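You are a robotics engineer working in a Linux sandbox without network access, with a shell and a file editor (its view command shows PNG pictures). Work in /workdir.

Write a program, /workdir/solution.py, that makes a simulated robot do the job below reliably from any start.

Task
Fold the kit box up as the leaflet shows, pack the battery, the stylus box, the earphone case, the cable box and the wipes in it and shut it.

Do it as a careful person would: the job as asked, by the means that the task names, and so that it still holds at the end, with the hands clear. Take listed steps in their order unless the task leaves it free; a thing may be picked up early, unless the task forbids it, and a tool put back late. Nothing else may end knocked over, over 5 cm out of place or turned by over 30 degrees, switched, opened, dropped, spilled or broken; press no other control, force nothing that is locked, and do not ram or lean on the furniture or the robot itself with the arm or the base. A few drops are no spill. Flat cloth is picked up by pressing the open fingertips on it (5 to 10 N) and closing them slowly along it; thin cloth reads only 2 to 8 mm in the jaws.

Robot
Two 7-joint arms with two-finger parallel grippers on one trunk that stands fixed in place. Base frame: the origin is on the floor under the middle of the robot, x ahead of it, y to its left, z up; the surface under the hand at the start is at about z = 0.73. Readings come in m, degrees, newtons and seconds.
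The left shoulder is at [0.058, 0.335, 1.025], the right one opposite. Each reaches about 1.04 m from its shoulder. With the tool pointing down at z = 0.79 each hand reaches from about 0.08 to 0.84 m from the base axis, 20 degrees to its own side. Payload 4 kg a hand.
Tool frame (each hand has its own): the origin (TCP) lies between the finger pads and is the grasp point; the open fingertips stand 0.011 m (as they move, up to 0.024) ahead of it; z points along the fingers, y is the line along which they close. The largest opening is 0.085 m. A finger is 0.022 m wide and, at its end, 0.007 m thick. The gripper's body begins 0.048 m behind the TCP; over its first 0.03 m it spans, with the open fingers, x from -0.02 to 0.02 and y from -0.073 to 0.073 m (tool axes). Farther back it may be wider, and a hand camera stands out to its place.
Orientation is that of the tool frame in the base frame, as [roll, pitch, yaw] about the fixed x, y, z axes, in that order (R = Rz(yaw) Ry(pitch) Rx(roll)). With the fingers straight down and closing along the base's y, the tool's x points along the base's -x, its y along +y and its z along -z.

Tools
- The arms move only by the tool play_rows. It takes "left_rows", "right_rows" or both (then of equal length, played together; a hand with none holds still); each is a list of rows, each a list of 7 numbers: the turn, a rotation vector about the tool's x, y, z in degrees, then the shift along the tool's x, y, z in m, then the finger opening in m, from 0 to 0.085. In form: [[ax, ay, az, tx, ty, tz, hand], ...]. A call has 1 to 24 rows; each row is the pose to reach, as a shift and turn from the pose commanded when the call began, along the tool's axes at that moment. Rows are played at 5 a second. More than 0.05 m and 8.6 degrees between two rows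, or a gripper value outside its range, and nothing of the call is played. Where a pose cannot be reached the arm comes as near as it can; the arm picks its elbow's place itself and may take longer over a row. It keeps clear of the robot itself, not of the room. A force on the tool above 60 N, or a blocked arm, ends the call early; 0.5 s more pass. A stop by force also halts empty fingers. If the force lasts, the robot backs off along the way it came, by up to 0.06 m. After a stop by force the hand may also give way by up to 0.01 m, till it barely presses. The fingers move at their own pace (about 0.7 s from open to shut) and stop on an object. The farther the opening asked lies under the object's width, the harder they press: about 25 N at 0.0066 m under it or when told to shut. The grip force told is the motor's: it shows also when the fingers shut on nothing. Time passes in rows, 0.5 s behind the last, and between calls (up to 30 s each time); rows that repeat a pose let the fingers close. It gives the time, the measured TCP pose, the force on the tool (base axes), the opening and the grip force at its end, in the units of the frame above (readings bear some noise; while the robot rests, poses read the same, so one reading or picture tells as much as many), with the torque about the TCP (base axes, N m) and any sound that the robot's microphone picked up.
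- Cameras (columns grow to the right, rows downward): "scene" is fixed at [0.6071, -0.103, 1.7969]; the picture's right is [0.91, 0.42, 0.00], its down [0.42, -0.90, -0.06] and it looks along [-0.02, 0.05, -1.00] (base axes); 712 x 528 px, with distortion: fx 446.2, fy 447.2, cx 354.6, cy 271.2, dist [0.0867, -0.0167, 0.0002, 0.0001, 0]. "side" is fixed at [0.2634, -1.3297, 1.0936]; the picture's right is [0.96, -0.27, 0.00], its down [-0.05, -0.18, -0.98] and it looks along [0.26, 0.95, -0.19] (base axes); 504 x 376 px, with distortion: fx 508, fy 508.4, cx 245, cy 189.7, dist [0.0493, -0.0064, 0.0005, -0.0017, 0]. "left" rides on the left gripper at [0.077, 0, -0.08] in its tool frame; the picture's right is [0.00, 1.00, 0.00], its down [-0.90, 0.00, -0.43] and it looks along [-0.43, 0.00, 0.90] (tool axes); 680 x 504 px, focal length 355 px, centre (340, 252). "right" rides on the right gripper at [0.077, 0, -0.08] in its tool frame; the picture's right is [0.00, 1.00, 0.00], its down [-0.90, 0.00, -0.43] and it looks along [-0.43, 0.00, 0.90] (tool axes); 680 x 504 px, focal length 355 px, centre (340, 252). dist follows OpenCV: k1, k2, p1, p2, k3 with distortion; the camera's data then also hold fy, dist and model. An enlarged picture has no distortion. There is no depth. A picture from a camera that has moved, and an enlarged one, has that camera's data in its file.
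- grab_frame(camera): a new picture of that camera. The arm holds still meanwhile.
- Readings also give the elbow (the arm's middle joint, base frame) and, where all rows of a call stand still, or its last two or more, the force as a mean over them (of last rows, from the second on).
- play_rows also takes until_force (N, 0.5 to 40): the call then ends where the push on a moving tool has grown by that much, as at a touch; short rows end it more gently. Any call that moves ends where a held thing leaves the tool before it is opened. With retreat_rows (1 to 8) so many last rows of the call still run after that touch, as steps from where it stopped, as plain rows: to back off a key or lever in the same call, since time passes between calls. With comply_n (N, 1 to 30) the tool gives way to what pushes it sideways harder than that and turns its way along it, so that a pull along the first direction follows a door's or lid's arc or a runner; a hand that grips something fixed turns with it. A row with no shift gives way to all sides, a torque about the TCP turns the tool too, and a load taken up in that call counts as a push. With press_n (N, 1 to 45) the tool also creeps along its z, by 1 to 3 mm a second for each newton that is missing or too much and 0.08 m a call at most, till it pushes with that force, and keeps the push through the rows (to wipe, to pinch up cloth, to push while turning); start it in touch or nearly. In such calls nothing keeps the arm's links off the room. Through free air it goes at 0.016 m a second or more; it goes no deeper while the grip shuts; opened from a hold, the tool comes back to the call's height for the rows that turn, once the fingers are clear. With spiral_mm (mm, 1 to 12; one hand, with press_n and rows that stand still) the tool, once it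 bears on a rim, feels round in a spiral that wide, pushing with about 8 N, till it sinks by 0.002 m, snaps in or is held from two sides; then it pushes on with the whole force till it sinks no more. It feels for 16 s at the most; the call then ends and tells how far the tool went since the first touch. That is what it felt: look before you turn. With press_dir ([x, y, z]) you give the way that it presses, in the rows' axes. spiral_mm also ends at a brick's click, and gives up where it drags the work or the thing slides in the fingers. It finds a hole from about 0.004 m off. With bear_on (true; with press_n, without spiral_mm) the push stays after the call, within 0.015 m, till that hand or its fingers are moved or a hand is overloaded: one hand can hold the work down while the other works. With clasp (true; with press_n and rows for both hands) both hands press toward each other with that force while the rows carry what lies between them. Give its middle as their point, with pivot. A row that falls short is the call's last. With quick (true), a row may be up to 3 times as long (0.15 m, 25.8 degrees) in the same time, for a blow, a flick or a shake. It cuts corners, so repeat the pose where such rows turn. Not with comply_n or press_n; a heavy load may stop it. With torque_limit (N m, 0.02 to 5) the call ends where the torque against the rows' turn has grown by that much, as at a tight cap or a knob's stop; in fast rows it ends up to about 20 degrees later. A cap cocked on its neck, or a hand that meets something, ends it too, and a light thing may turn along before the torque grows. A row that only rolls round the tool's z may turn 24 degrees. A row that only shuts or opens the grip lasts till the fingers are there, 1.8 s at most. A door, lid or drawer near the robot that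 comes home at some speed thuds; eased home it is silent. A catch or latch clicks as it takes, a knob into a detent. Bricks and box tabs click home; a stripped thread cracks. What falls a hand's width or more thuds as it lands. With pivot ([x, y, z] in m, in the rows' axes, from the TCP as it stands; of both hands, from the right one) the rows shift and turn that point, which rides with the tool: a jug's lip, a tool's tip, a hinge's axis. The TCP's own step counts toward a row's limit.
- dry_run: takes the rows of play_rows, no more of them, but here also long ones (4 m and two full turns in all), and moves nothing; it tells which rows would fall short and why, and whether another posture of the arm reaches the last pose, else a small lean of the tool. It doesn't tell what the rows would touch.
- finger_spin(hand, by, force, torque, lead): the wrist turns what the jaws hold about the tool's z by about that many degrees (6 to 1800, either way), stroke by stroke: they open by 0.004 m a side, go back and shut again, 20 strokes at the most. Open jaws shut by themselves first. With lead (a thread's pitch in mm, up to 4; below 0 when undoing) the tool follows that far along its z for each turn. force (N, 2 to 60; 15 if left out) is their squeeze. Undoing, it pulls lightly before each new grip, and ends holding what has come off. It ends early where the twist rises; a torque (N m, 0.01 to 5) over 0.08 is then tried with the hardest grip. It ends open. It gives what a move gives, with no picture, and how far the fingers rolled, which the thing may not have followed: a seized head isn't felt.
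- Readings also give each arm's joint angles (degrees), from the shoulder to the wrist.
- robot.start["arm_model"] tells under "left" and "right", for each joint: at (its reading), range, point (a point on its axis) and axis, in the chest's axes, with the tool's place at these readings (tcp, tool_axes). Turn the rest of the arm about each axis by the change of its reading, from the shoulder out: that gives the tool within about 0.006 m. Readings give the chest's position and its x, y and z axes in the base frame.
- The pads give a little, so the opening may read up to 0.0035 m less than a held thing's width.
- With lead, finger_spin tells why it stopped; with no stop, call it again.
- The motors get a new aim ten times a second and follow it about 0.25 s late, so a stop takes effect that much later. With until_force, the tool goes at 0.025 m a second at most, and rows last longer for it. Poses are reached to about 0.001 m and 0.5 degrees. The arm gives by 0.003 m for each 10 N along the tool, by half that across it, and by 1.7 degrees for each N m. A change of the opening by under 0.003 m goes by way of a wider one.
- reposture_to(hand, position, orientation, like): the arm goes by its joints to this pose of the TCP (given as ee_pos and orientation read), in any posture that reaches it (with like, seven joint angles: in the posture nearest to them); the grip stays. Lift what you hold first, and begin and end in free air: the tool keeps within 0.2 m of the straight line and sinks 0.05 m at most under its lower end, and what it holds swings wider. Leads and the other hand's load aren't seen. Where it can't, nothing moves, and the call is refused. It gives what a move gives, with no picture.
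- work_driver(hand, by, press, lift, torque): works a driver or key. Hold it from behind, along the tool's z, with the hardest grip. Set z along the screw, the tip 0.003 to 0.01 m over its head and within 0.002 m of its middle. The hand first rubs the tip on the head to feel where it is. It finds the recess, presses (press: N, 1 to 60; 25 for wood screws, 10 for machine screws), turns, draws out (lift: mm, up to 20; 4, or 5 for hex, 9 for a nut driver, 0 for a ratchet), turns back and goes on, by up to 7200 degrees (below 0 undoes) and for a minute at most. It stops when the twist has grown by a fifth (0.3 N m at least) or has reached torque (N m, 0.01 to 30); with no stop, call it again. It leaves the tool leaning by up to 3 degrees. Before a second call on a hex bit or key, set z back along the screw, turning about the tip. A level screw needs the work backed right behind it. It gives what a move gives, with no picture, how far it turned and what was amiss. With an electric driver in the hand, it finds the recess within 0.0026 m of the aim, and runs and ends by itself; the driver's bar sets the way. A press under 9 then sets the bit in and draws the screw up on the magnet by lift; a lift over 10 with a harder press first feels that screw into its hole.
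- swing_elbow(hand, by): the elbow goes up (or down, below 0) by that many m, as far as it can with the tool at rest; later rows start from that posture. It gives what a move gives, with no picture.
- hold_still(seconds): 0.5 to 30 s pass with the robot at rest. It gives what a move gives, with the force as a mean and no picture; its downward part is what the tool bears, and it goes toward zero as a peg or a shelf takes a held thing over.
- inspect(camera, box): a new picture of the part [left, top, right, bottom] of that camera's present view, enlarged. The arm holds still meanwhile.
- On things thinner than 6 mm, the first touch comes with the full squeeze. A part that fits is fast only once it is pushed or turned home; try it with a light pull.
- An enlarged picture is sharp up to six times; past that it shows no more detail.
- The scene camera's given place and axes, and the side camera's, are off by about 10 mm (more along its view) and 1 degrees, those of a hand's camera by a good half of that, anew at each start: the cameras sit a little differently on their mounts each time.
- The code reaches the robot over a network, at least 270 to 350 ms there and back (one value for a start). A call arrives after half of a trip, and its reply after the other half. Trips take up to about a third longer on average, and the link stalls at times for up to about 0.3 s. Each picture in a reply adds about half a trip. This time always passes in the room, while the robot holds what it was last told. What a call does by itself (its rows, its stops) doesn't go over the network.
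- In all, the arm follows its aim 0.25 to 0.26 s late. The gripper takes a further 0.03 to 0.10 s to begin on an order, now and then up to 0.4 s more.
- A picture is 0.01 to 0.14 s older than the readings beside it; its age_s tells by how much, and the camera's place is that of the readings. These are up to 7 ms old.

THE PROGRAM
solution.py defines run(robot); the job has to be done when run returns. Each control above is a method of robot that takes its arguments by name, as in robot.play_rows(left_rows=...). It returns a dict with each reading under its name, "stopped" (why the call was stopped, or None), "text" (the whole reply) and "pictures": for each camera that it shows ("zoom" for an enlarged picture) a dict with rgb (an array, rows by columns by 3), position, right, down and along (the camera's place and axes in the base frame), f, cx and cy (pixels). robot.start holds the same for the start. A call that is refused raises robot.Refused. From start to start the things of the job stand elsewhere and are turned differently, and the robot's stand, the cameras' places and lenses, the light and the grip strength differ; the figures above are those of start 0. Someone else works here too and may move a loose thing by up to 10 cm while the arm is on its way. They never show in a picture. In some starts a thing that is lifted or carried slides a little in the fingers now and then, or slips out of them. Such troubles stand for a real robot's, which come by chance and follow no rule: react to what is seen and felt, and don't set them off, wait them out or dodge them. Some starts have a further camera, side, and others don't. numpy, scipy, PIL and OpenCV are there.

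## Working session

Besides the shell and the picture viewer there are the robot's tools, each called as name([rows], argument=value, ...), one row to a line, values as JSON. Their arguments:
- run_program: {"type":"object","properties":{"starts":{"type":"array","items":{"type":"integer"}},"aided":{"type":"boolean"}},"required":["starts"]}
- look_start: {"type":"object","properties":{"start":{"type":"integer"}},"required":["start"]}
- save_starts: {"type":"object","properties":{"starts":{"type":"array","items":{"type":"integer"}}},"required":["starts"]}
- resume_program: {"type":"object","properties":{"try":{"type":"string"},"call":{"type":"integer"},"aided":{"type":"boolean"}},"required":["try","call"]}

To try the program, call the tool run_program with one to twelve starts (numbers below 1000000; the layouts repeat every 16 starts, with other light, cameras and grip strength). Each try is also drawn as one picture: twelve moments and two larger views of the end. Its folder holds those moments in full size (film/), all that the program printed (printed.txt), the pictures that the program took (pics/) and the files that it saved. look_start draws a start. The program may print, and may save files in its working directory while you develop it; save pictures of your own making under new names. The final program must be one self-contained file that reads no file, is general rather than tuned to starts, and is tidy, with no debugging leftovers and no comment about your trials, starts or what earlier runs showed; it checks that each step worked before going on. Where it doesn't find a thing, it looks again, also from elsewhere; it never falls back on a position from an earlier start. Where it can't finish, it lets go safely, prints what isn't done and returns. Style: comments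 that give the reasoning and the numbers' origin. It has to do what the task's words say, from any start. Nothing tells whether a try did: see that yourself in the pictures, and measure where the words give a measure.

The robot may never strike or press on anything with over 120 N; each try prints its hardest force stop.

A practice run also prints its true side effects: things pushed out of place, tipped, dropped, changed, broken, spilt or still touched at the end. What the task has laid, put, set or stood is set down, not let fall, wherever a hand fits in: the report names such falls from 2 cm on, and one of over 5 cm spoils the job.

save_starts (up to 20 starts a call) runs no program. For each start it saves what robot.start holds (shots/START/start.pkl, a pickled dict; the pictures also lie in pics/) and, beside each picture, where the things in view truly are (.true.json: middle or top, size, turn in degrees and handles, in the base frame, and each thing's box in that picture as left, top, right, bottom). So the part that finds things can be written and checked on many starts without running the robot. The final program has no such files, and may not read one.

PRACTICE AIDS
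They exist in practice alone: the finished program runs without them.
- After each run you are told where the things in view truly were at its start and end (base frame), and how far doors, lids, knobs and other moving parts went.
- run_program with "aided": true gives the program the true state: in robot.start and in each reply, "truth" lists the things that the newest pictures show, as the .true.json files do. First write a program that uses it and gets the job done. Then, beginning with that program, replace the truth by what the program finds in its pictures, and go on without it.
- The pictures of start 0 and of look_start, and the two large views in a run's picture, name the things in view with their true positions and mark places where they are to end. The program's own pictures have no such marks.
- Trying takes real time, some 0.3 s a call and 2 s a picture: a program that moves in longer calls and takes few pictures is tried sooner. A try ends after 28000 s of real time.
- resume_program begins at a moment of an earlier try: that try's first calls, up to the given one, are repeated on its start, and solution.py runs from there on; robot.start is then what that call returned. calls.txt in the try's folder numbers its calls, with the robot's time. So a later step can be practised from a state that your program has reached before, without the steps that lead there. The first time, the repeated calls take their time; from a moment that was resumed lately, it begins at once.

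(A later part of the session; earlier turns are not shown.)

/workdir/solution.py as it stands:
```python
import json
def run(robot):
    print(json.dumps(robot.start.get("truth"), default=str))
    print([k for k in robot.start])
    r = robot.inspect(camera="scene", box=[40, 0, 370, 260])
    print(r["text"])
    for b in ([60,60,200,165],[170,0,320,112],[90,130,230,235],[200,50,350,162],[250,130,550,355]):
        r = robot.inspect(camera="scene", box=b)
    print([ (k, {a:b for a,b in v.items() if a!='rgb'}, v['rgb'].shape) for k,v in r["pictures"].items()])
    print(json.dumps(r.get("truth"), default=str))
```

```bash
cd /workdir; ls -R runs/002_start1; head -c 1500 runs/002_start1/printed.txt; cat runs/002_start1/calls.txt
```

```text
runs/002_start1:
calls.txt
film
film.png
pics
printed.txt
solution.py

runs/002_start1/film:
00_0s.png
01_0s.png
02_0s.png
03_0s.png
04_0s.png
05_0s.png
06_3s.png
07_3s.png
08_3s.png
09_3s.png
10_3s.png
11_3s.png

runs/002_start1/pics:
000_left.json
000_left.png
000_right.json
000_right.png
000_scene.json
000_scene.png
000_side.json
000_side.png
001_zoom.json
001_zoom.png
002_zoom.json
002_zoom.png
003_zoom.json
003_zoom.png
004_zoom.json
004_zoom.png
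005_zoom.json
005_zoom.png
006_zoom.json
006_zoom.png
[{"name": "kit box", "centre": [0.535, -0.252, 0.731], "size": [0.233, 0.153, 0.003], "yaw": 165.0, "tilt": 0, "foot_top_z": [0.73, 0.733]}, {"name": "battery", "centre": [0.443, 0.028, 0.739], "size": [0.044, 0.088, 0.019], "yaw": 66.0, "tilt": 0, "foot_top_z": [0.73, 0.749]}, {"name": "kit box inside", "top": [0.535, -0.254, 0.733], "size": [0.206, 0.116], "yaw": 165.0}, {"name": "stylus box", "centre": [0.377, 0.149, 0.738], "size": [0.024, 0.105, 0.017], "yaw": 180.0, "tilt": 0, "foot_top_z": [0.73, 0.747]}, {"name": "earphone case", "centre": [0.556, -0.008, 0.739], "size": [0.042, 0.052, 0.019], "yaw": -96.0, "tilt": 0, "foot_top_z": [0.73, 0.749]}, {"name": "cable box", "centre": [0.512, 0.112, 0.739], "size": [0.038, 0.066, 0.018], "yaw": -97.0, "tilt": 0, "foot_top_z": [0.73, 0.748]}, {"name": "wipes", "centre": [0.659, -0.013, 0.738], "size": [0.04, 0.056, 0.017], "yaw": -2.0, "tilt": 0, "foot_top_z": [0.73, 0.747]}, {"name": "castor body", "centre": [0.574, 0.218, 0.757], "size": [0.053, 0.027, 0.079], "yaw": -90.0, "tilt": 90, "foot_top_z": [0.744, 0.771]}, {"name": "grey castor wheel", "centre": [0.433, 0.158, 0.739], "size": [0.055, 0.055, 0.018], "yaw": -90.0, "tilt": 0, "foot_top_z": [0.73, 0.748]}, {"name": "body rest", "centre": [0.58, 0.218, 0.745], "size": [0.09, 0.106, 0.03], "yaw": -90.0, "tilt": 0, "foot_top_z": [0.73, 0.76]}, {"name": "grey castor wheel", "centre": [0.433, 0.242, 0.739], "size": [0.055, 0.055, 0.018], "yaw": -90.0, "tilt": 0, "foot_top1 0.2 s inspect
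2 0.8 s inspect
3 1.3 s inspect
4 1.8 s inspect
5 2.3 s inspect
6 2.8 s inspect
```

View /workdir/runs/002_start1/pics/001_zoom.png

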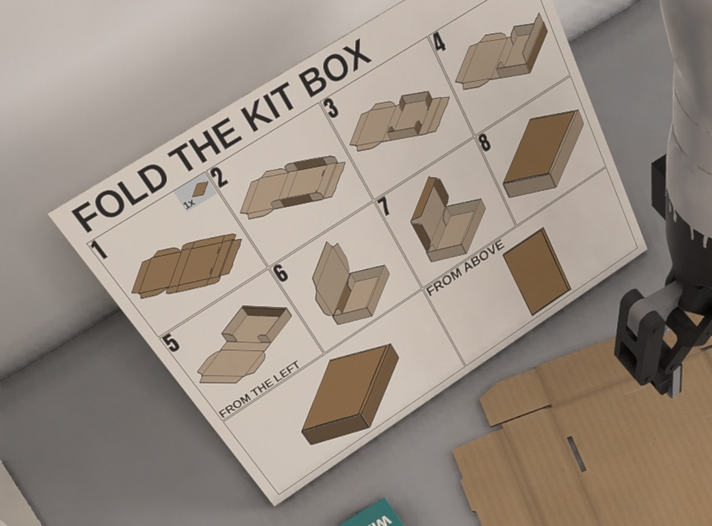

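View /workdir/runs/002_start1/pics/002_zoom.png

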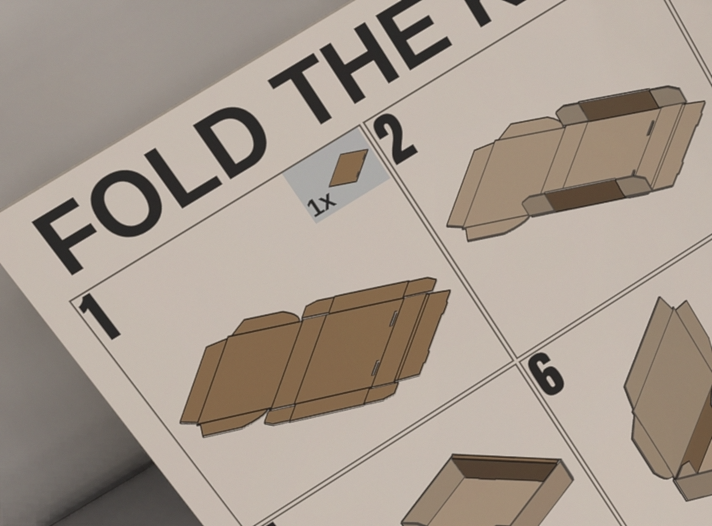

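View /workdir/runs/002_start1/pics/003_zoom.png

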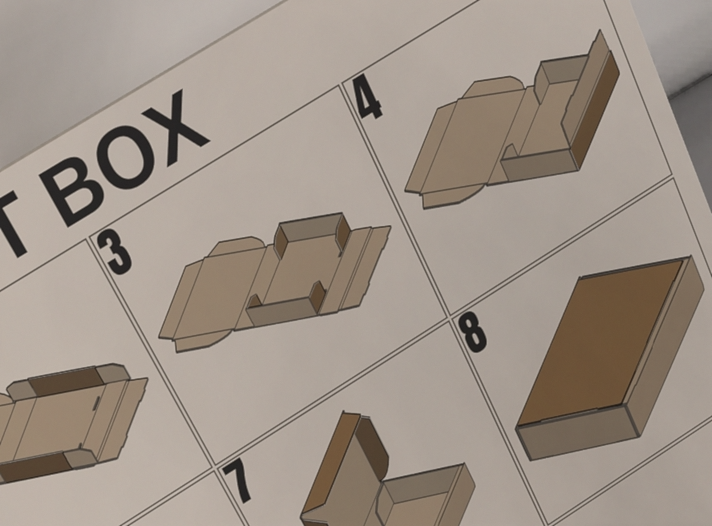

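View /workdir/runs/002_start1/pics/006_zoom.png

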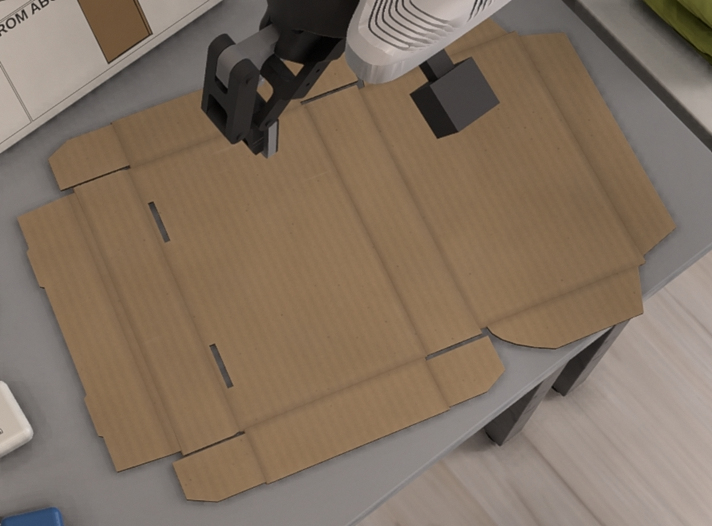

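```bash
mkdir -p /workdir/dev && cd /workdir && cat > dev/lib.py <<'EOF'
import json, math, time
import numpy as np
import cv2
from scipy.spatial.transform import Rotation as Rot, Slerp

TABLE = 0.73
HANDS = ("left", "right")
def A(*a): return np.array(a, float)
def unit(v): v = np.asarray(v, float); return v / np.linalg.norm(v)
def rot(axis, deg): return Rot.from_rotvec(unit(axis) * math.radians(deg)).as_matrix()
def frame(z, x):
    z = unit(z); x = unit(np.asarray(x, float) - np.dot(x, z) * z)
    return np.column_stack([x, np.cross(z, x), z])
def turn_between(R0, R1): return math.degrees(Rot.from_matrix(R0.T @ R1).magnitude())

class Rig:
    def __init__(s, robot):
        s.robot = robot
        s.last = robot.start
        s.cmd = {}
        s.grip = {}
        s.n = 0
        for h in HANDS:
            s.sync(h); s.grip[h] = float(np.clip(s.last[h + "_gripper_width"], 0, 0.085))
    def pose(s, h):
        return np.array(s.last[h + "_ee_pos"], float), Rot.from_euler("xyz", s.last[h + "_orientation"], degrees=True).as_matrix()
    def force(s, h): return np.array(s.last[h + "_ft_force"], float)
    def sync(s, h): s.cmd[h] = s.pose(h)
    def steps(s, h, way, step, turn):
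        p, R = s.cmd[h]; g = s.grip[h]; out = []
        for w in way:
            p1 = p if w[0] is None else np.asarray(w[0], float)
            R1 = R if len(w) < 2 or w[1] is None else w[1]
            g1 = g if len(w) < 3 or w[2] is None else w[2]
            out.append((p, R, g, p1, R1, g1, max(1, math.ceil(np.linalg.norm(p1 - p) / step - 1e-6), math.ceil(turn_between(R, R1) / turn - 1e-6))))
            p, R, g = p1, R1, g1
        return out
    def go(s, left=None, right=None, step=0.045, turn=8.0, **kw):
        ways = {h: w for h, w in (("left", left), ("right", right)) if w is not None}
        legs = {h: s.steps(h, w, step, turn) for h, w in ways.items()}
        rows = {h: [] for h in ways}
        for i in range(max(len(l) for l in legs.values())):
            n = max(l[i][6] for l in legs.values() if i < len(l))
            for h, l in legs.items():
                if i >= len(l):
                    rows[h] += [rows[h][-1]] * n; continue
                p, R, g, p1, R1, g1, _ = l[i]
                rv = Rot.from_matrix(R.T @ R1).as_rotvec()
                for k in range(1, n + 1):
                    rows[h].append((p + (p1 - p) * k / n, R @ Rot.from_rotvec(rv * k / n).as_matrix(), g1))
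        n = len(next(iter(rows.values())))
        for a in range(0, n, 24):
            args = {}
            for h in rows:
                p0, R0 = s.cmd[h]
                args[h + "_rows"] = [[*map(float, Rot.from_matrix(R0.T @ R).as_rotvec(degrees=True)), *map(float, R0.T @ (p - p0)), float(g)] for p, R, g in rows[h][a:a + 24]]
            s.last = s.robot.play_rows(**args, **kw)
            s.n += 1
            for h in rows:
                p, R, g = rows[h][a:a + 24][-1]
                s.cmd[h] = (p, R); s.grip[h] = g
                if s.last["stopped"] or "press_n" in kw or "comply_n" in kw: s.sync(h)
            if s.last["stopped"]: break
        return s.last
    def one(s, h, way, **kw): return s.go(**{h: way}, **kw)
    def look(s, cam):
        r = s.robot.grab_frame(camera=cam); s.lastpic = r
        return r["pictures"][cam]
    def zoom(s, cam, box):
        r = s.robot.inspect(camera=cam, box=[int(round(b)) for b in box]); s.lastpic = r
        return r["pictures"]["zoom"]
EOF
cat > dev/e1.py <<'EOF'
def run(robot):
    g = Rig(robot)
    T = {t["name"]: t for t in robot.start["truth"]}
    c = np.array(T["kit box"]["centre"])
    t0 = time.time()
    # camera straight down over the blank
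    R = frame([-0.43, 0, -0.9], [-1, 0, 0])
    cam = A(c[0], c[1] - 0.03, 1.12)
    r = g.go(right=[(cam - R @ A(0.077, 0, -0.08), R)], left=[(A(0.45, 0.3, 1.0), None)])
    print(r["text"], list(r["pictures"]), r.keys(), time.time() - t0)
    g.look("right")
    for dy in (0.1, -0.02, -0.14):
        cam = A(c[0] + 0.02, c[1] + dy, 1.02)
        r = g.go(right=[(cam - R @ A(0.077, 0, -0.08), R)])
        g.look("right")
        print(time.time() - t0)
    R = frame([0.35, 0, -0.9], [-1, 0, 0])
    r = g.go(right=[(A(0.6, -0.3, 1.05), R)])
    g.look("right")
    for b in ([100, 60, 340, 238], [340, 60, 580, 238], [100, 180, 340, 358], [340, 180, 580, 358]):
        g.zoom("right", b)
    print(r["text"])
EOF
cat dev/lib.py dev/e1.py > solution.py
```

```text
(no output)
```

run_program(starts=[14], aided=true)

```text
start 14: the program ran to its end; ended at 14 s after 14 calls; force stops 0; side effects: none; picture: runs/003_start14/film.png
truly, at the start (base frame, m): kit box middle [0.559, -0.154, 0.731], turned 180.0 degrees; battery middle [0.463, 0.057, 0.739], turned -98.0 degrees; kit box inside top [0.559, -0.156, 0.733], turned 180.0 degrees; stylus box middle [0.47, 0.138, 0.738], turned 87.0 degrees; earphone case middle [0.596, 0.108, 0.739], turned -3.0 degrees; cable box middle [0.676, 0.085, 0.739], turned -88.0 degrees; wipes middle [0.719, 0.019, 0.738], turned -96.0 degrees; grey castor wheel middle [0.483, 0.208, 0.739], turned -90.0 degrees; castor body middle [0.624, 0.268, 0.757], turned -90.0 degrees; grey castor wheel middle [0.483, 0.292, 0.739], turned -90.0 degrees; body rest middle [0.63, 0.268, 0.745], turned -90.0 degrees; castor stem middle [0.483, 0.365, 0.758], turned -90.0 degrees; kit box inner wall middle [0.559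, -0.004, 0.731], turned to 0.0 degrees (shut 90.0, open 0.0); kit box back wall middle [0.558, -0.253, 0.731], turned to -0.0 degrees (shut 90.0, open 0.0); kit box right side middle [0.419, -0.154, 0.731], turned to 0.0 degrees (shut 90.0, open 0.0); kit box wall top middle [0.559, -0.029, 0.731], turned to -0.0 degrees (shut 90.0, open 0.0)
truly, at the end (base frame, m): kit box middle [0.559, -0.154, 0.731], turned 180.0 degrees; battery middle [0.463, 0.057, 0.739], turned -98.0 degrees; kit box inside top [0.559, -0.156, 0.733], turned 180.0 degrees; stylus box middle [0.47, 0.138, 0.738], turned 87.0 degrees; earphone case middle [0.596, 0.108, 0.739], turned -3.0 degrees; cable box middle [0.676, 0.085, 0.739], turned -88.0 degrees; wipes middle [0.719, 0.019, 0.738], turned -96.0 degrees; castor stem middle [0.483, 0.365, 0.758], turned -90.0 degrees; grey castor wheel middle [0.483, 0.292, 0.739], turned -90.0 degrees; brake disc middle [0.467, 0.408, 0.752], turned -90.0 degrees; grey castor wheel middle [0.483, 0.208, 0.739], turned -90.0 degrees; castor axle middle [0.501, 0.446, 0.771], turned -90.0 degrees; hub cap middle [0.461, 0.45, 0.748], turned -90.0 degrees; castor body middle [0.624, 0.268, 0.757], turned -90.0 degrees; castor parts board middle [0.483, 0.47, 0.743], turned -90.0 degrees; body rest middle [0.63, 0.268, 0.745], turned -90.0 degrees
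truly, parts that move: kit box inner wall turns from 90 (shut) to 0 (open) degrees: 0 at the start, 0 to 0 on the way, 0 at the end; kit box back wall turns from 90 (shut) to 0 (open) degrees: -0 at the start, -0 to -0 on the way, -0 at the end; kit box right side turns from 90 (shut) to 0 (open) degrees: 0 at the start, 0 to 0 on the way, 0 at the end; kit box wall top turns from 90 (shut) to 0 (open) degrees: -0 at the start, -0 to -0 on the way, -0 at the end; kit box left side turns from 90 (shut) to 0 (open) degrees: 0 at the start, 0 to 0 on the way, 0 at the end; kit box front wall turns from 90 (shut) to 0 (open) degrees: -0 at the start, -0 to -0 on the way, -0 at the end; kit box left front ear turns from 90 (shut) to 0 (open) degrees: -0 at the start, -0 to -0 on the way, -0 at the end; kit box right front ear turns from 90 (shut) to 0 (open) degrees: -0 at the start, -0 to -0 on the way, -0 at the end
time: 2.5
left_ee_pos: [0.4485, 0.3014, 0.9988]
left_orientation: [-180.0, 0.0, -179.9]
left_ft_force: [0.1, -0.3, 0.2]
left_wrist_torque: [-0.03, 0.04, 0.0]
left_gripper_width: 0.0854
left_finger_force: 0.1
left_joint angles: [-24.2, 17.6, -36.9, 98.6, 11.3, 67.5, 164.3]
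left_elbow: [0.1715, 0.3887, 1.4266]
right_ee_pos: [0.5832, -0.1859, 1.0182]
right_orientation: [180.0, -21.8, 179.9]
right_ft_force: [0.0, -0.4, 0.4]
right_wrist_torque: [-0.02, 0.03, -0.01]
right_gripper_width: 0.0854
right_finger_force: 0.0
right_joint angles: [11.8, 54.5, -3.6, 29.0, -2.8, 117.7, 164.7]
right_elbow: [0.3955, -0.2646, 1.2689]
right hand out of reach, approached as far as the arm can: row 4 (row 4: joint 6 at its end (1 is at the shoulder); short by 0.011 m and 4.0 degrees)
left joints allow a turn about the tool's z of: [70.0, -360.0]
right joints allow a turn about the tool's z of: [340.0, -10.0]
chest position: [-0.0001, -0.0002, 1.0247]
chest axes: [[1.0, 0.0, 0.0], [0.0, 1.0, 0.0], [0.0, 0.0, 1.0]] [] dict_keys(['stopped', 'text', 'time', 'left_ee_pos', 'left_orientation', 'left_ft_force', 'left_wrist_torque', 'left_gripper_width', 'left_finger_force', 'left_joint angles', 'left_elbow', 'right_ee_pos', 'right_orientation', 'right_ft_force', 'right_wrist_torque', 'right_gripper_width', 'right_finger_force', 'right_joint angles', 'right_elbow', 'right hand out of reach, approached as far as the arm can', "left joints allow a turn about the tool's z of", "right joints allow a turn about the tool's z of", 'chest position', 'chest axes', 'truth', 'pictures']) 2.9443252086639404
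8.267908096313477
12.082597017288208
14.981886625289917
time: 11.4
left_ee_pos: [0.4488, 0.3015, 0.9986]
left_orientation: [-180.0, 0.0, -179.9]
left_ft_force: [1.1, 0.1, 0.7]
left_wrist_torque: [0.02, -0.04, 0.02]
left_gripper_width: 0.0854
left_finger_force: 0.0
left_joint angles: [-24.2, 17.7, -36.8, 98.5, 11.3, 67.6, 164.2]
left_elbow: [0.1715, 0.3887, 1.4266]
right_ee_pos: [0.5807, -0.319, 1.0617]
right_orientation: [179.8, 25.2, 179.8]
right_ft_force: [-0.3, -0.3, -0.5]
right_wrist_torque: [0.03, 0.01, 0.01]
right_gripper_width: 0.0854
right_finger_force: 0.1
right_joint angles: [-13.8, 13.4, -19.1, 94.6, 7.9, 47.8, 172.0]
right_elbow: [0.1506, -0.3613, 1.4344]
right joints allow a turn about the tool's z of: [360.0, -50.0]
chest position: [-0.0001, -0.0002, 1.0247]
chest axes: [[1.0, -0.0001, 0.0], [0.0001, 1.0, 0.0], [0.0, 0.0, 1.0]]
```

```bash
cd /workdir; ls runs/003_start14/pics | grep png; cat runs/003_start14/calls.txt
```

```text
000_left.png
000_right.png
000_scene.png
000_side.png
002_right.png
004_right.png
007_right.png
009_right.png
012_right.png
013_zoom.png
014_zoom.png
015_zoom.png
016_zoom.png
1 2.5 s play_rows
2 2.8 s grab_frame
3 4.9 s play_rows
4 5.2 s grab_frame
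5 6.8 s play_rows
6 7.2 s grab_frame
7 8.8 s play_rows
8 9.2 s grab_frame
9 11.4 s play_rows
10 11.8 s grab_frame
11 12.2 s inspect
12 12.7 s inspect
13 13.2 s inspect
14 13.7 s inspect
```

View /workdir/runs/003_start14/film.png

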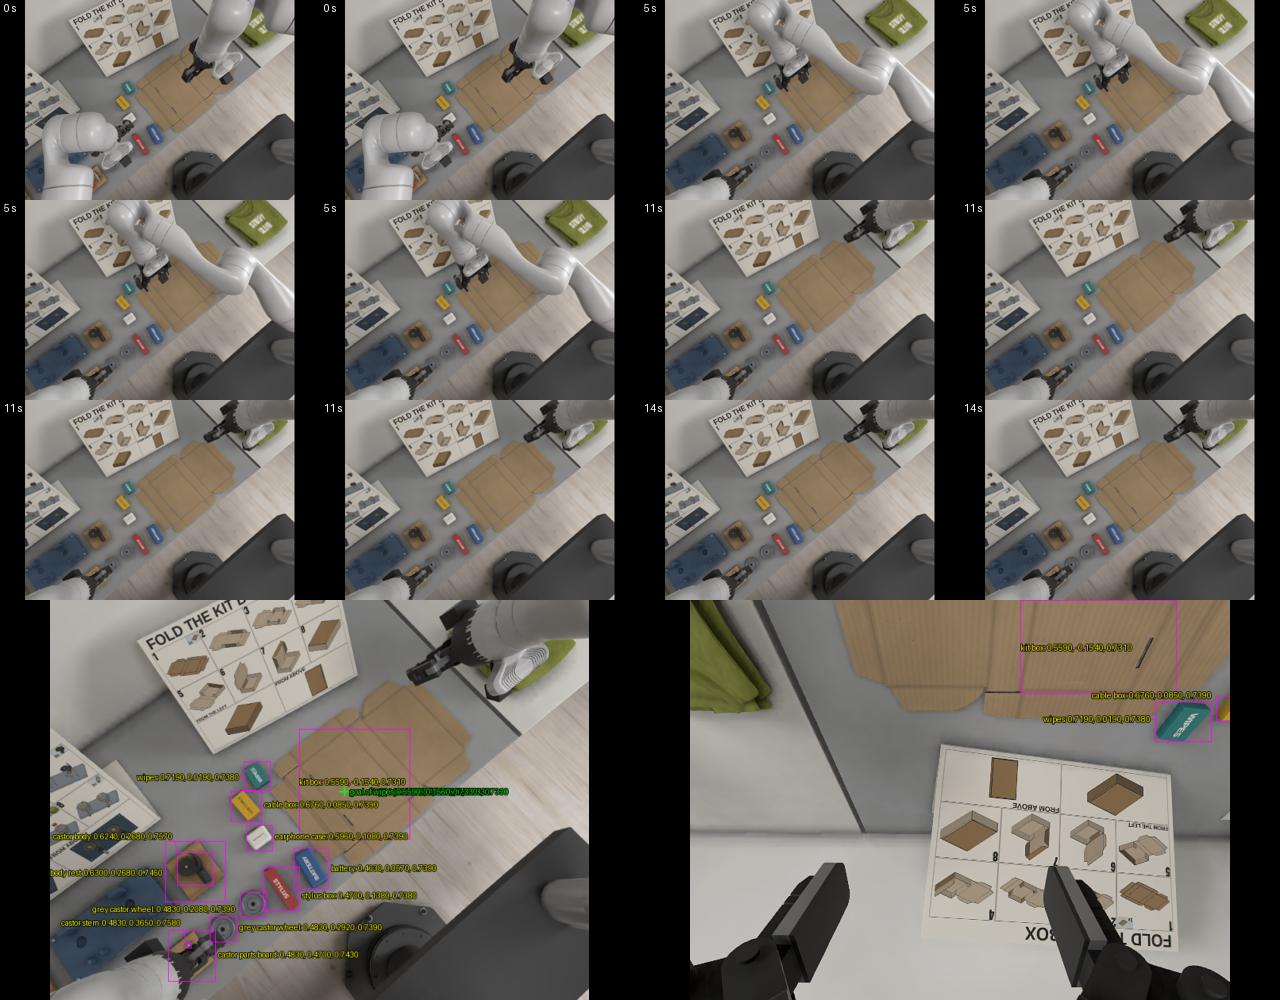

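```bash
cd /workdir; cat > dev/vis.py <<'EOF'
import json, numpy as np, cv2
from PIL import Image
def load(path):
    d = json.load(open(path.replace('.png', '.json')))
    for k in ('position', 'right', 'down', 'along'): d[k] = np.array(d[k], float)
    d['rgb'] = np.array(Image.open(path).convert('RGB'))
    return d
def project(c, P):
    d = np.asarray(P, float) - c['position']
    z = d @ c['along']; x = d @ c['right'] / z; y = d @ c['down'] / z
    if 'dist' in c:
        k1, k2, p1, p2, k3 = c['dist']; r2 = x * x + y * y; s = 1 + k1 * r2 + k2 * r2 ** 2 + k3 * r2 ** 3
        x, y = x * s + 2 * p1 * x * y + p2 * (r2 + 2 * x * x), y * s + p1 * (r2 + 2 * y * y) + 2 * p2 * x * y
    return np.stack([c['f'] * x + c['cx'], c.get('fy', c['f']) * y + c['cy']], -1)
def ortho(c, o, ex, ey, xr, yr, res):
    xs = np.arange(xr[0], xr[1], res); ys = np.arange(yr[0], yr[1], res)
    X, Y = np.meshgrid(xs, ys)
    P = np.asarray(o) + X[..., None] * ex + Y[..., None] * ey
    uv = project(c, P).astype(np.float32) - 0.5
    return cv2.remap(c['rgb'], uv[..., 0], uv[..., 1], cv2.INTER_CUBIC)
def sheet(ims, cols, out, w=None):
    ims = [Image.open(i).convert('RGB') if isinstance(i, str) else Image.fromarray(i) for i in ims]
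    if w: ims = [i.resize((w, int(i.size[1] * w / i.size[0])), Image.LANCZOS) for i in ims]
    W = max(i.size[0] for i in ims); H = max(i.size[1] for i in ims)
    S = Image.new('RGB', (W * cols, H * ((len(ims) + cols - 1) // cols)))
    for k, i in enumerate(ims): S.paste(i, (k % cols * W, k // cols * H))
    S.save(out)
EOF
python3 -c "
import sys; sys.path.insert(0,'dev')
from vis import *
d='runs/003_start14/pics/'
o=[0.559,-0.154,0.733]
ims=[]
for n in ['007']:
    c=load(d+n+'_right.png')
    res=0.0004
    im=ortho(c,o,np.array([0,1.,0]),np.array([1.,0,0]),(-0.34,0.2),(-0.18,0.18),res).copy()
    im=cv2.convertScaleAbs(im,alpha=1.8,beta=-90)
    for x in np.arange(-0.34,0.2,0.02):
        px=int(round((x+0.34)/res)); cv2.line(im,(px,0),(px,8),(255,0,0),1); cv2.putText(im,'%d'%round(x*1000),(px-12,20),0,0.35,(0,0,255))
    for y in np.arange(-0.18,0.18,0.02):
        py=int(round((y+0.18)/res)); cv2.line(im,(0,py),(8,py),(255,0,0),1); cv2.putText(im,'%d'%round(y*1000),(10,py+4),0,0.35,(0,0,255))
    Image.fromarray(im).save('pics/a.png')
sheet([np.rot90(np.array(Image.open(d+'%03d_zoom.png'%i).convert('RGB')),2) for i in (16,15,14)],3,'pics/b.png',w=500)
"
```

```text
(no output)
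```

View /workdir/pics/a.png

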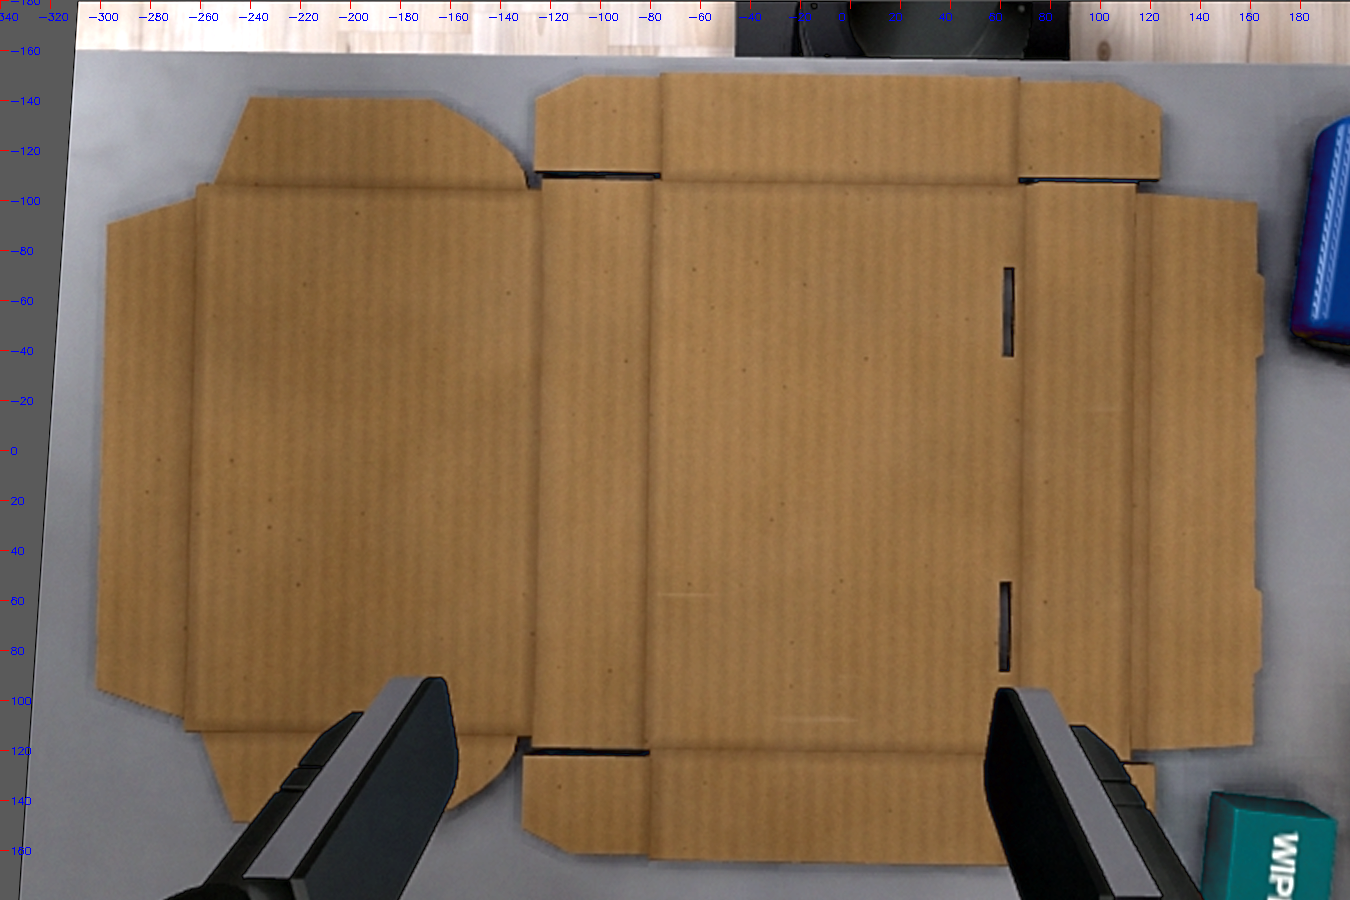

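```bash
cd /workdir; python3 -c "
import json,glob,numpy as np,collections
D=collections.defaultdict(list)
for i in range(16):
    T={}
    for f in glob.glob(f'shots/{i}/pics/*.true.json'):
        for t in json.load(open(f))['things']:
            T[t['name']]=t
    b=T['kit box']; a=np.radians(b['yaw']-180); c=np.array(b['centre'])
    R=np.array([[np.cos(a),-np.sin(a),0],[np.sin(a),np.cos(a),0],[0,0,1]])
    for n,t in T.items():
        if 'pivot' in t:
            D[n].append(np.r_[R.T@(t['pivot']-c),R.T@(t['centre']-c),R.T@t['axis'],R.T@(t.get('handles',[t['centre']])[0]-c)]*1000)
            D[n+'so']=t['shut_open']
for n in sorted(D):
    if not n.endswith('so'): print(n,len(D[n]),np.round(np.mean(D[n],0),1).tolist(),D[n+'so'])
"
python3 -c "
import sys; sys.path.insert(0,'dev')
from vis import *
d='runs/002_start1/pics/'
sheet([d+'004_zoom.png',d+'005_zoom.png'],2,'pics/b.png')
"
```

```text
kit box back wall 11 [-0.0, -76.7, 0.0, -0.0, -99.2, 0.0, -1000.8, -0.5, 0.0, -0.0, -99.2, 0.0] [90.0, 0.0]
kit box front wall 9 [-0.1, 76.4, 0.0, -0.1, 99.4, 0.0, 1000.4, 0.2, 0.0, -0.1, 99.4, 0.0] [90.0, 0.0]
kit box inner wall 3 [0.2, 128.1, 0.0, 0.5, 150.1, 0.0, 1001.7, -2.4, 0.0, 0.6, 164.7, 0.0] [90.0, 0.0]
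kit box left back ear 5 [139.9, -72.8, 0.0, 139.2, -98.0, 0.0, -1000.2, -1.7, 0.0, 129.9, -117.4, 0.0] [90.0, 0.0]
kit box left front ear 2 [139.9, 73.0, 0.0, 139.3, 101.4, 0.0, 1000.7, -2.9, 0.0, 130.2, 123.9, 0.0] [90.0, 0.0]
kit box left lid wing 2 [112.9, -192.6, 0.0, 129.7, -195.6, 0.0, 2.9, -1000.5, 0.0, 141.4, -206.0, 0.0] [90.0, 0.0]
kit box left side 5 [116.4, 0.4, 0.0, 139.2, 0.6, 0.0, 1.7, -1000.2, 0.0, 139.2, 0.6, 0.0] [90.0, 0.0]
kit box lid 2 [0.2, -121.4, 0.0, -0.3, -193.4, 0.0, -999.8, 3.4, 0.0, -0.3, -193.4, 0.0] [90.0, 0.0]
kit box right back ear 4 [-139.7, -73.1, 0.0, -139.0, -98.5, 0.0, -1000.0, 1.8, 0.0, -134.8, -117.3, 0.0] [90.0, 0.0]
kit box right front ear 3 [-139.7, 73.4, 0.0, -138.8, 102.2, 0.0, 1002.0, -3.1, 0.0, -134.5, 124.1, 0.0] [90.0, 0.0]
kit box right side 5 [-116.6, -0.0, 0.0, -139.5, 0.1, 0.0, 0.6, 1000.2, 0.0, -139.5, 0.1, 0.0] [90.0, 0.0]
kit box wall top 7 [0.1, 121.4, 0.0, 0.2, 124.9, 0.0, 1000.2, -0.8, 0.0, 0.2, 124.9, 0.0] [90.0, 0.0]
```

View /workdir/pics/b.png

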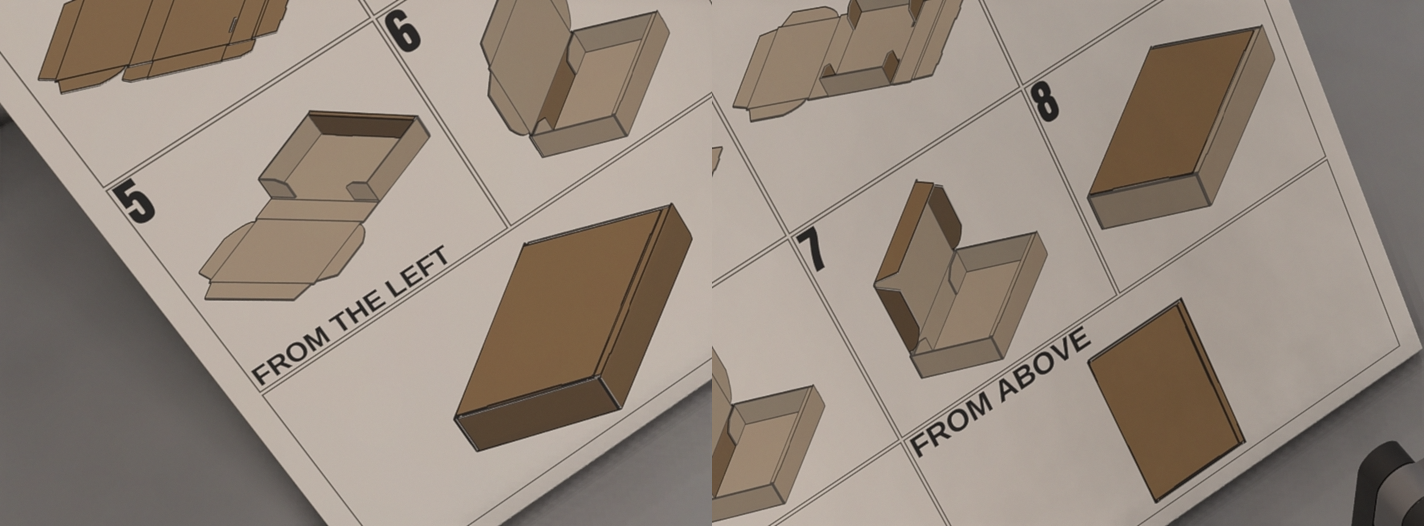

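```bash
cd /workdir; cat >> dev/lib.py <<'EOF'

def angles(r):
    return {t["name"][8:]: t["now"] for t in r.get("truth", []) if "now" in t and t["name"].startswith("kit box")}
class Box:
    """Box frame from the truth: mm, origin on the table under the floor's middle."""
    def __init__(s, r):
        t = [t for t in r["truth"] if t["name"] == "kit box"][0]
        s.o = A(t["centre"][0], t["centre"][1], TABLE); s.R = rot([0, 0, 1], t["yaw"] - 180)
    def p(s, x, y, z): return s.o + s.R @ A(x, y, z) / 1000
    def inv(s, p): return s.R.T @ (p - s.o) * 1000
    def f(s, z, x): return s.R @ frame(z, x)
def tcp(tip, R, ahead=0.024): return tip - R[:, 2] * ahead
def show(g, B, h, tag=""):
    p, R = g.pose(h)
    print(tag, h[0], "tip", np.round(B.inv(p + R[:, 2] * 0.024), 1), "F", np.round(B.R.T @ g.force(h), 1), g.last["stopped"] or "", [k for k in g.last if "reach" in k or "clear" in k] or "")
EOF
cat > dev/e2.py <<'EOF'
def run(robot):
    g = Rig(robot); B = Box(robot.start)
    RL = B.f([0, -0.5, -0.866], [0, 1, 0])
    RR = B.f([0, 0, -1], [-1, 0, 0])
    r = g.go(left=[(tcp(B.p(30, 30, 120), RL), RL, 0.0), (tcp(B.p(30, 30, 20), RL),)], right=[(tcp(B.p(-180, 0, 150), RR), RR, 0.0), (tcp(B.p(-180, 0, 60), RR),)])
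    print(r["text"])
    show(g, B, "left"); show(g, B, "right")
    r = g.go(left=[(tcp(B.p(30, 30, -5), RL),)], until_force=4, step=0.005); show(g, B, "left", "touch")
    r = g.go(left=[(None,)] * 5, press_n=15, bear_on=True, press_dir=list(map(float, RL.T @ A(0, 0, -1)))); show(g, B, "left", "press"); print(r["text"])
    g.look("right"); print(angles(g.lastpic))
    # the card's top face
    r = g.go(right=[(tcp(B.p(-140, 0, 15), RR),)]); show(g, B, "right")
    r = g.go(right=[(tcp(B.p(-140, 0, -5), RR),)], until_force=3, step=0.004); show(g, B, "right", "card")
    r = g.go(right=[(None,)] * 3); show(g, B, "right", "card")
    r = g.go(right=[(tcp(B.p(-140, 0, 10), RR),), (tcp(B.p(-178, 0, 10), RR),), (tcp(B.p(-178, 0, -2), RR),)], step=0.01); show(g, B, "right")
    r = g.go(right=[(tcp(B.p(-160, 0, -2), RR),)], until_force=4, step=0.003); show(g, B, "right", "edge")
    r = g.go(right=[(None,)] * 3); show(g, B, "right", "edge")
    g.look("right"); print(angles(g.lastpic))
    x0 = B.inv(g.cmd["right"][0])[0]
    for a in (5, 10, 15, 20, 30, 45, 60, 75, 90):
        s, c = math.sin(math.radians(a)), math.cos(math.radians(a))
        z = min(-2 + 45 * s * 1.2, 30)
        r = g.go(right=[(tcp(B.p(x0 + 1 + 45 * (1 - c), 0, z), RR),), (None,), (None,)], step=0.005); show(g, B, "right", a)
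        g.look("right"); print(angles(g.lastpic))
    r = g.go(right=[(tcp(B.p(x0 - 5, 0, 30), RR),), (None,), (None,)], step=0.01); show(g, B, "right", "back")
    g.look("right"); print(angles(g.lastpic))
    robot.hold_still(seconds=10)
    g.look("right"); print(angles(g.lastpic))
EOF
cat dev/lib.py dev/e2.py > solution.py
```

```text
(no output)
```

run_program(starts=[14], aided=true)

```text
start 14: the program ran to its end; ended at 53 s after 33 calls; force stops 0; side effects: none; picture: runs/004_start14/film.png
truly, at the start (base frame, m): kit box middle [0.559, -0.154, 0.731], turned 180.0 degrees; battery middle [0.463, 0.057, 0.739], turned -98.0 degrees; kit box inside top [0.559, -0.156, 0.733], turned 180.0 degrees; stylus box middle [0.47, 0.138, 0.738], turned 87.0 degrees; earphone case middle [0.596, 0.108, 0.739], turned -3.0 degrees; cable box middle [0.676, 0.085, 0.739], turned -88.0 degrees; wipes middle [0.719, 0.019, 0.738], turned -96.0 degrees; grey castor wheel middle [0.483, 0.208, 0.739], turned -90.0 degrees; castor body middle [0.624, 0.268, 0.757], turned -90.0 degrees; grey castor wheel middle [0.483, 0.292, 0.739], turned -90.0 degrees; body rest middle [0.63, 0.268, 0.745], turned -90.0 degrees; castor stem middle [0.483, 0.365, 0.758], turned -90.0 degrees; kit box inner wall middle [0.559, -0.004, 0.731], turned to 0.0 degrees (shut 90.0, open 0.0); kit box back wall middle [0.558, -0.253, 0.731], turned to -0.0 degrees (shut 90.0, open 0.0); kit box right side middle [0.419, -0.154, 0.731], turned to 0.0 degrees (shut 90.0, open 0.0); kit box wall top middle [0.559, -0.029, 0.731], turned to -0.0 degrees (shut 90.0, open 0.0)
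truly, at the end (base frame, m): kit box middle [0.559, -0.154, 0.731], turned 180.0 degrees; battery middle [0.463, 0.057, 0.739], turned -98.0 degrees; kit box inside top [0.559, -0.156, 0.733], turned 180.0 degrees; stylus box middle [0.47, 0.138, 0.738], turned 87.0 degrees; earphone case middle [0.596, 0.108, 0.739], turned -3.0 degrees; cable box middle [0.676, 0.085, 0.739], turned -88.0 degrees; wipes middle [0.719, 0.019, 0.738], turned -96.0 degrees; kit box front wall middle [0.559, -0.055, 0.731], turned to -0.0 degrees (shut 90.0, open 0.0); kit box wall top middle [0.559, -0.029, 0.731], turned to -0.0 degrees (shut 90.0, open 0.0); kit box inner wall middle [0.559, -0.004, 0.731], turned to 0.0 degrees (shut 90.0, open 0.0); kit box left front ear middle [0.698, -0.052, 0.731], turned to -0.0 degrees (shut 90.0, open 0.0); kit box right side middle [0.419, -0.154, 0.731], turned to 0.0 degrees (shut 90.0, open 0.0); kit box right front ear middle [0.42, -0.052, 0.731], turned to -0.0 degrees (shut 90.0, open 0.0); kit box left side middle [0.698, -0.154, 0.731], turned to 0.0 degrees (shut 90.0, open 0.0); kit box right back ear middle [0.419, -0.253, 0.731], turned to 0.0 degrees (shut 90.0, open 0.0); kit box back wall middle [0.558, -0.253, 0.731], turned to -0.0 degrees (shut 90.0, open 0.0)
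truly, parts that move: kit box inner wall turns from 90 (shut) to 0 (open) degrees: 0 at the start, 0 to 0 on the way, 0 at the end; kit box back wall turns from 90 (shut) to 0 (open) degrees: -0 at the start, -0 to -0 on the way, -0 at the end; kit box right side turns from 90 (shut) to 0 (open) degrees: 0 at the start, 0 to 0 on the way, 0 at the end; kit box wall top turns from 90 (shut) to 0 (open) degrees: -0 at the start, -0 to -0 on the way, -0 at the end; kit box front wall turns from 90 (shut) to 0 (open) degrees: -0 at the start, -0 to -0 on the way, -0 at the end; kit box left front ear turns from 90 (shut) to 0 (open) degrees: -0 at the start, -0 to -0 on the way, -0 at the end; kit box right back ear turns from 90 (shut) to 0 (open) degrees: 0 at the start, 0 to 0 on the way, 0 at the end; kit box right front ear turns from 90 (shut) to 0 (open) degrees: -0 at the start, -0 to -0 on the way, -0 at the end
0.0, 'wall top': -0.0, 'inner wall': 0.0, 'right side': 0.0, 'left front ear': -0.0, 'right back ear': 0.0, 'right front ear': -0.0, 'left side': 0.0, 'back wall': -0.0}
10 r tip [-136.1   -4.9  120.9] F [ 0.3 -0.6  0.3]  
{'front wall': -0.0, 'wall top': -0.0, 'inner wall': 0.0, 'right side': 0.0, 'left front ear': -0.0, 'right back ear': 0.0, 'right front ear': -0.0, 'left side': 0.0, 'back wall': -0.0}
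15 r tip [-135.5   -4.3  125.6] F [ 0.5  0.  -0.4]  
{'front wall': -0.0, 'wall top': -0.0, 'inner wall': 0.0, 'right side': 0.0, 'left front ear': -0.0, 'right front ear': -0.0, 'right back ear': 0.0, 'left side': 0.0, 'back wall': -0.0}
20 r tip [-134.1   -4.4  129.9] F [0.5 0.5 0.1]  
{'front wall': -0.0, 'wall top': -0.0, 'inner wall': 0.0, 'right side': 0.0, 'left front ear': -0.0, 'right front ear': -0.0, 'right back ear': 0.0, 'left side': 0.0, 'back wall': -0.0}
30 r tip [-130.8   -4.6  137.8] F [-0.1  0.2 -0.8]  
{'front wall': -0.0, 'wall top': -0.0, 'inner wall': 0.0, 'left front ear': -0.0, 'right side': 0.0, 'right front ear': -0.0, 'right back ear': 0.0, 'left side': 0.0, 'back wall': -0.0}
45 r tip [-123.8   -5.3  142.9] F [0.1 0.  0. ]  
{'front wall': -0.0, 'wall top': -0.0, 'inner wall': 0.0, 'left front ear': -0.0, 'right side': 0.0, 'right front ear': -0.0, 'left side': 0.0, 'right back ear': 0.0, 'back wall': -0.0}
60 r tip [-114.2   -5.9  142.8] F [ 0.   0.  -0.7]  
{'front wall': -0.0, 'wall top': -0.0, 'inner wall': 0.0, 'left front ear': -0.0, 'right side': 0.0, 'right front ear': -0.0, 'left side': 0.0, 'right back ear': 0.0, 'back wall': -0.0}
75 r tip [-104.2   -5.9  142.6] F [ 0.1  0.9 -0.1]  
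{'front wall': -0.0, 'wall top': -0.0, 'inner wall': 0.0, 'left front ear': -0.0, 'right side': 0.0, 'right front ear': -0.0, 'left side': 0.0, 'right back ear': 0.0, 'back wall': -0.0}
90 r tip [-92.4  -5.6 142.1] F [-0.5 -0.5 -0.1]  
{'front wall': -0.0, 'wall top': -0.0, 'inner wall': 0.0, 'left front ear': -0.0, 'right side': 0.0, 'right front ear': -0.0, 'left side': 0.0, 'right back ear': 0.0, 'back wall': -0.0}
back r tip [-143.    -4.7  143.5] F [-0.8  0.3  0.3]  
{'front wall': -0.0, 'wall top': -0.0, 'inner wall': 0.0, 'left front ear': -0.0, 'right side': 0.0, 'right front ear': -0.0, 'left side': 0.0, 'right back ear': 0.0, 'back wall': -0.0}
{'front wall': -0.0, 'wall top': -0.0, 'inner wall': 0.0, 'left front ear': -0.0, 'right side': 0.0, 'right front ear': -0.0, 'left side': 0.0, 'right back ear': 0.0, 'back wall': -0.0}
```

```bash
cd /workdir; grep -v '^{' runs/004_start14/printed.txt | cut -c1-330 | head -60
```

```text
time: 3.5
left_ee_pos: [0.5738, -0.0566, 0.8921]
left_orientation: [-175.6, 24.5, 109.7]
left_ft_force: [-0.5, 1.1, 0.1]
left_wrist_torque: [0.03, 0.01, 0.02]
left_gripper_width: 0.0
left_finger_force: 16.8
left_joint angles: [-1.5, 86.4, -110.1, 76.4, 88.9, 85.6, 175.6]
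left_elbow: [0.4769, 0.3543, 1.0609]
left hand out of reach, approached as far as the arm can: row 10 (row 10: joint 7 at its end (1 is at the shoulder); short by 0.01 m and 3.0 degrees)
right_ee_pos: [0.4018, -0.159, 0.9275]
right_orientation: [-180.0, -0.1, -180.0]
right_ft_force: [-0.5, 0.3, -0.4]
right_wrist_torque: [0.04, -0.02, 0.01]
right_gripper_width: 0.0
right_finger_force: 15.5
right_joint angles: [-4.4, 23.6, -41.6, 107.6, 18.7, 55.9, 134.5]
right_elbow: [0.2239, -0.35, 1.4121]
left joints allow a turn about the tool's z of: [0.0, -350.0]
right joints allow a turn about the tool's z of: [360.0, -90.0]
chest position: [-0.0001, -0.0002, 1.0247]
chest axes: [[1.0, 0.0, 0.0], [0.0, 1.0, 0.0], [0.0, 0.0, 1.0]]
 l tip [ 16.4  87.4 140.3] F [-0.5  1.1  0.1]  ['left hand out of reach, approached as far as the arm can']
 r tip [-157.2   -5.   173.5] F [-0.5  0.3 -0.4]  ['left hand out of reach, approached as far as the arm can']
touch l tip [ 13.5  89.6 116.8] F [-0.1 -0.3  0.2]  
press l tip [10.1 91.  86.9] F [-0.1 -0.2  0.2]  
time: 7.1
left_ee_pos: [0.5674, -0.053, 0.8387]
left_orientation: [-175.7, 24.5, 109.7]
left_ft_force: [-0.1, -0.2, 0.2]
left_mean force: [0.32, -0.17, -0.1]
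left_still pressing with: 15
left_wrist_torque: [-0.01, -0.02, -0.01]
left_gripper_width: 0.0
left_finger_force: 17.0
left_joint angles: [-3.5, 90.4, -106.0, 81.0, 91.4, 80.9, 174.0]
left_elbow: [0.4769, 0.3695, 1.0282]
right_ee_pos: [0.402, -0.1589, 0.9276]
right_orientation: [-180.0, -0.1, -180.0]
right_ft_force: [0.0, 0.7, -0.1]
right_mean force: [-0.12, 0.05, 0.07]
right_wrist_torque: [0.0, 0.0, -0.02]
right_gripper_width: 0.0
right_finger_force: 15.7
right_joint angles: [-4.4, 23.6, -41.6, 107.5, 18.7, 55.9, 134.6]
right_elbow: [0.2239, -0.35, 1.4121]
left joints allow a turn about the tool's z of: [0.0, -350.0]
chest position: [-0.0001, -0.0002, 1.0247]
chest axes: [[1.0, 0.0, 0.0], [0.0, 1.0, 0.0], [0.0, 0.0, 1.0]]
 r tip [-117.    -4.4  127.9] F [-0.1 -0.1  0. ]  
card r tip [-118.2   -5.8  108.6] F [ 0.2 -1.   0.5]  
card r tip [-118.2   -5.8  109. ] F [ 0.4  0.5 -0.5]  
 r tip [-157.5   -5.1  111.6] F [ 0.5  0.4 -0.3]  
edge r tip [-137.5   -6.   111.8] F [-1.2 -0.5  0.6]  
edge r tip [-137.6   -5.9  111.8] F [ 0.1 -0.8  0.1]  
5 r tip [-136.6   -4.8  116.2] F [-0.2 -0.5  0.3]  
10 r tip [-136.1   -4.9  120.9] F [ 0.3 -0.6  0.3]  
15 r tip [-135.5   -4.3  125.6] F [ 0.5  0.  -0.4]  
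20 r tip [-134.1   -4.4  129.9] F [0.5 0.5 0.1]  
30 r tip [-130.8   -4.6  137.8] F [-0.1  0.2 -0.8]  
```

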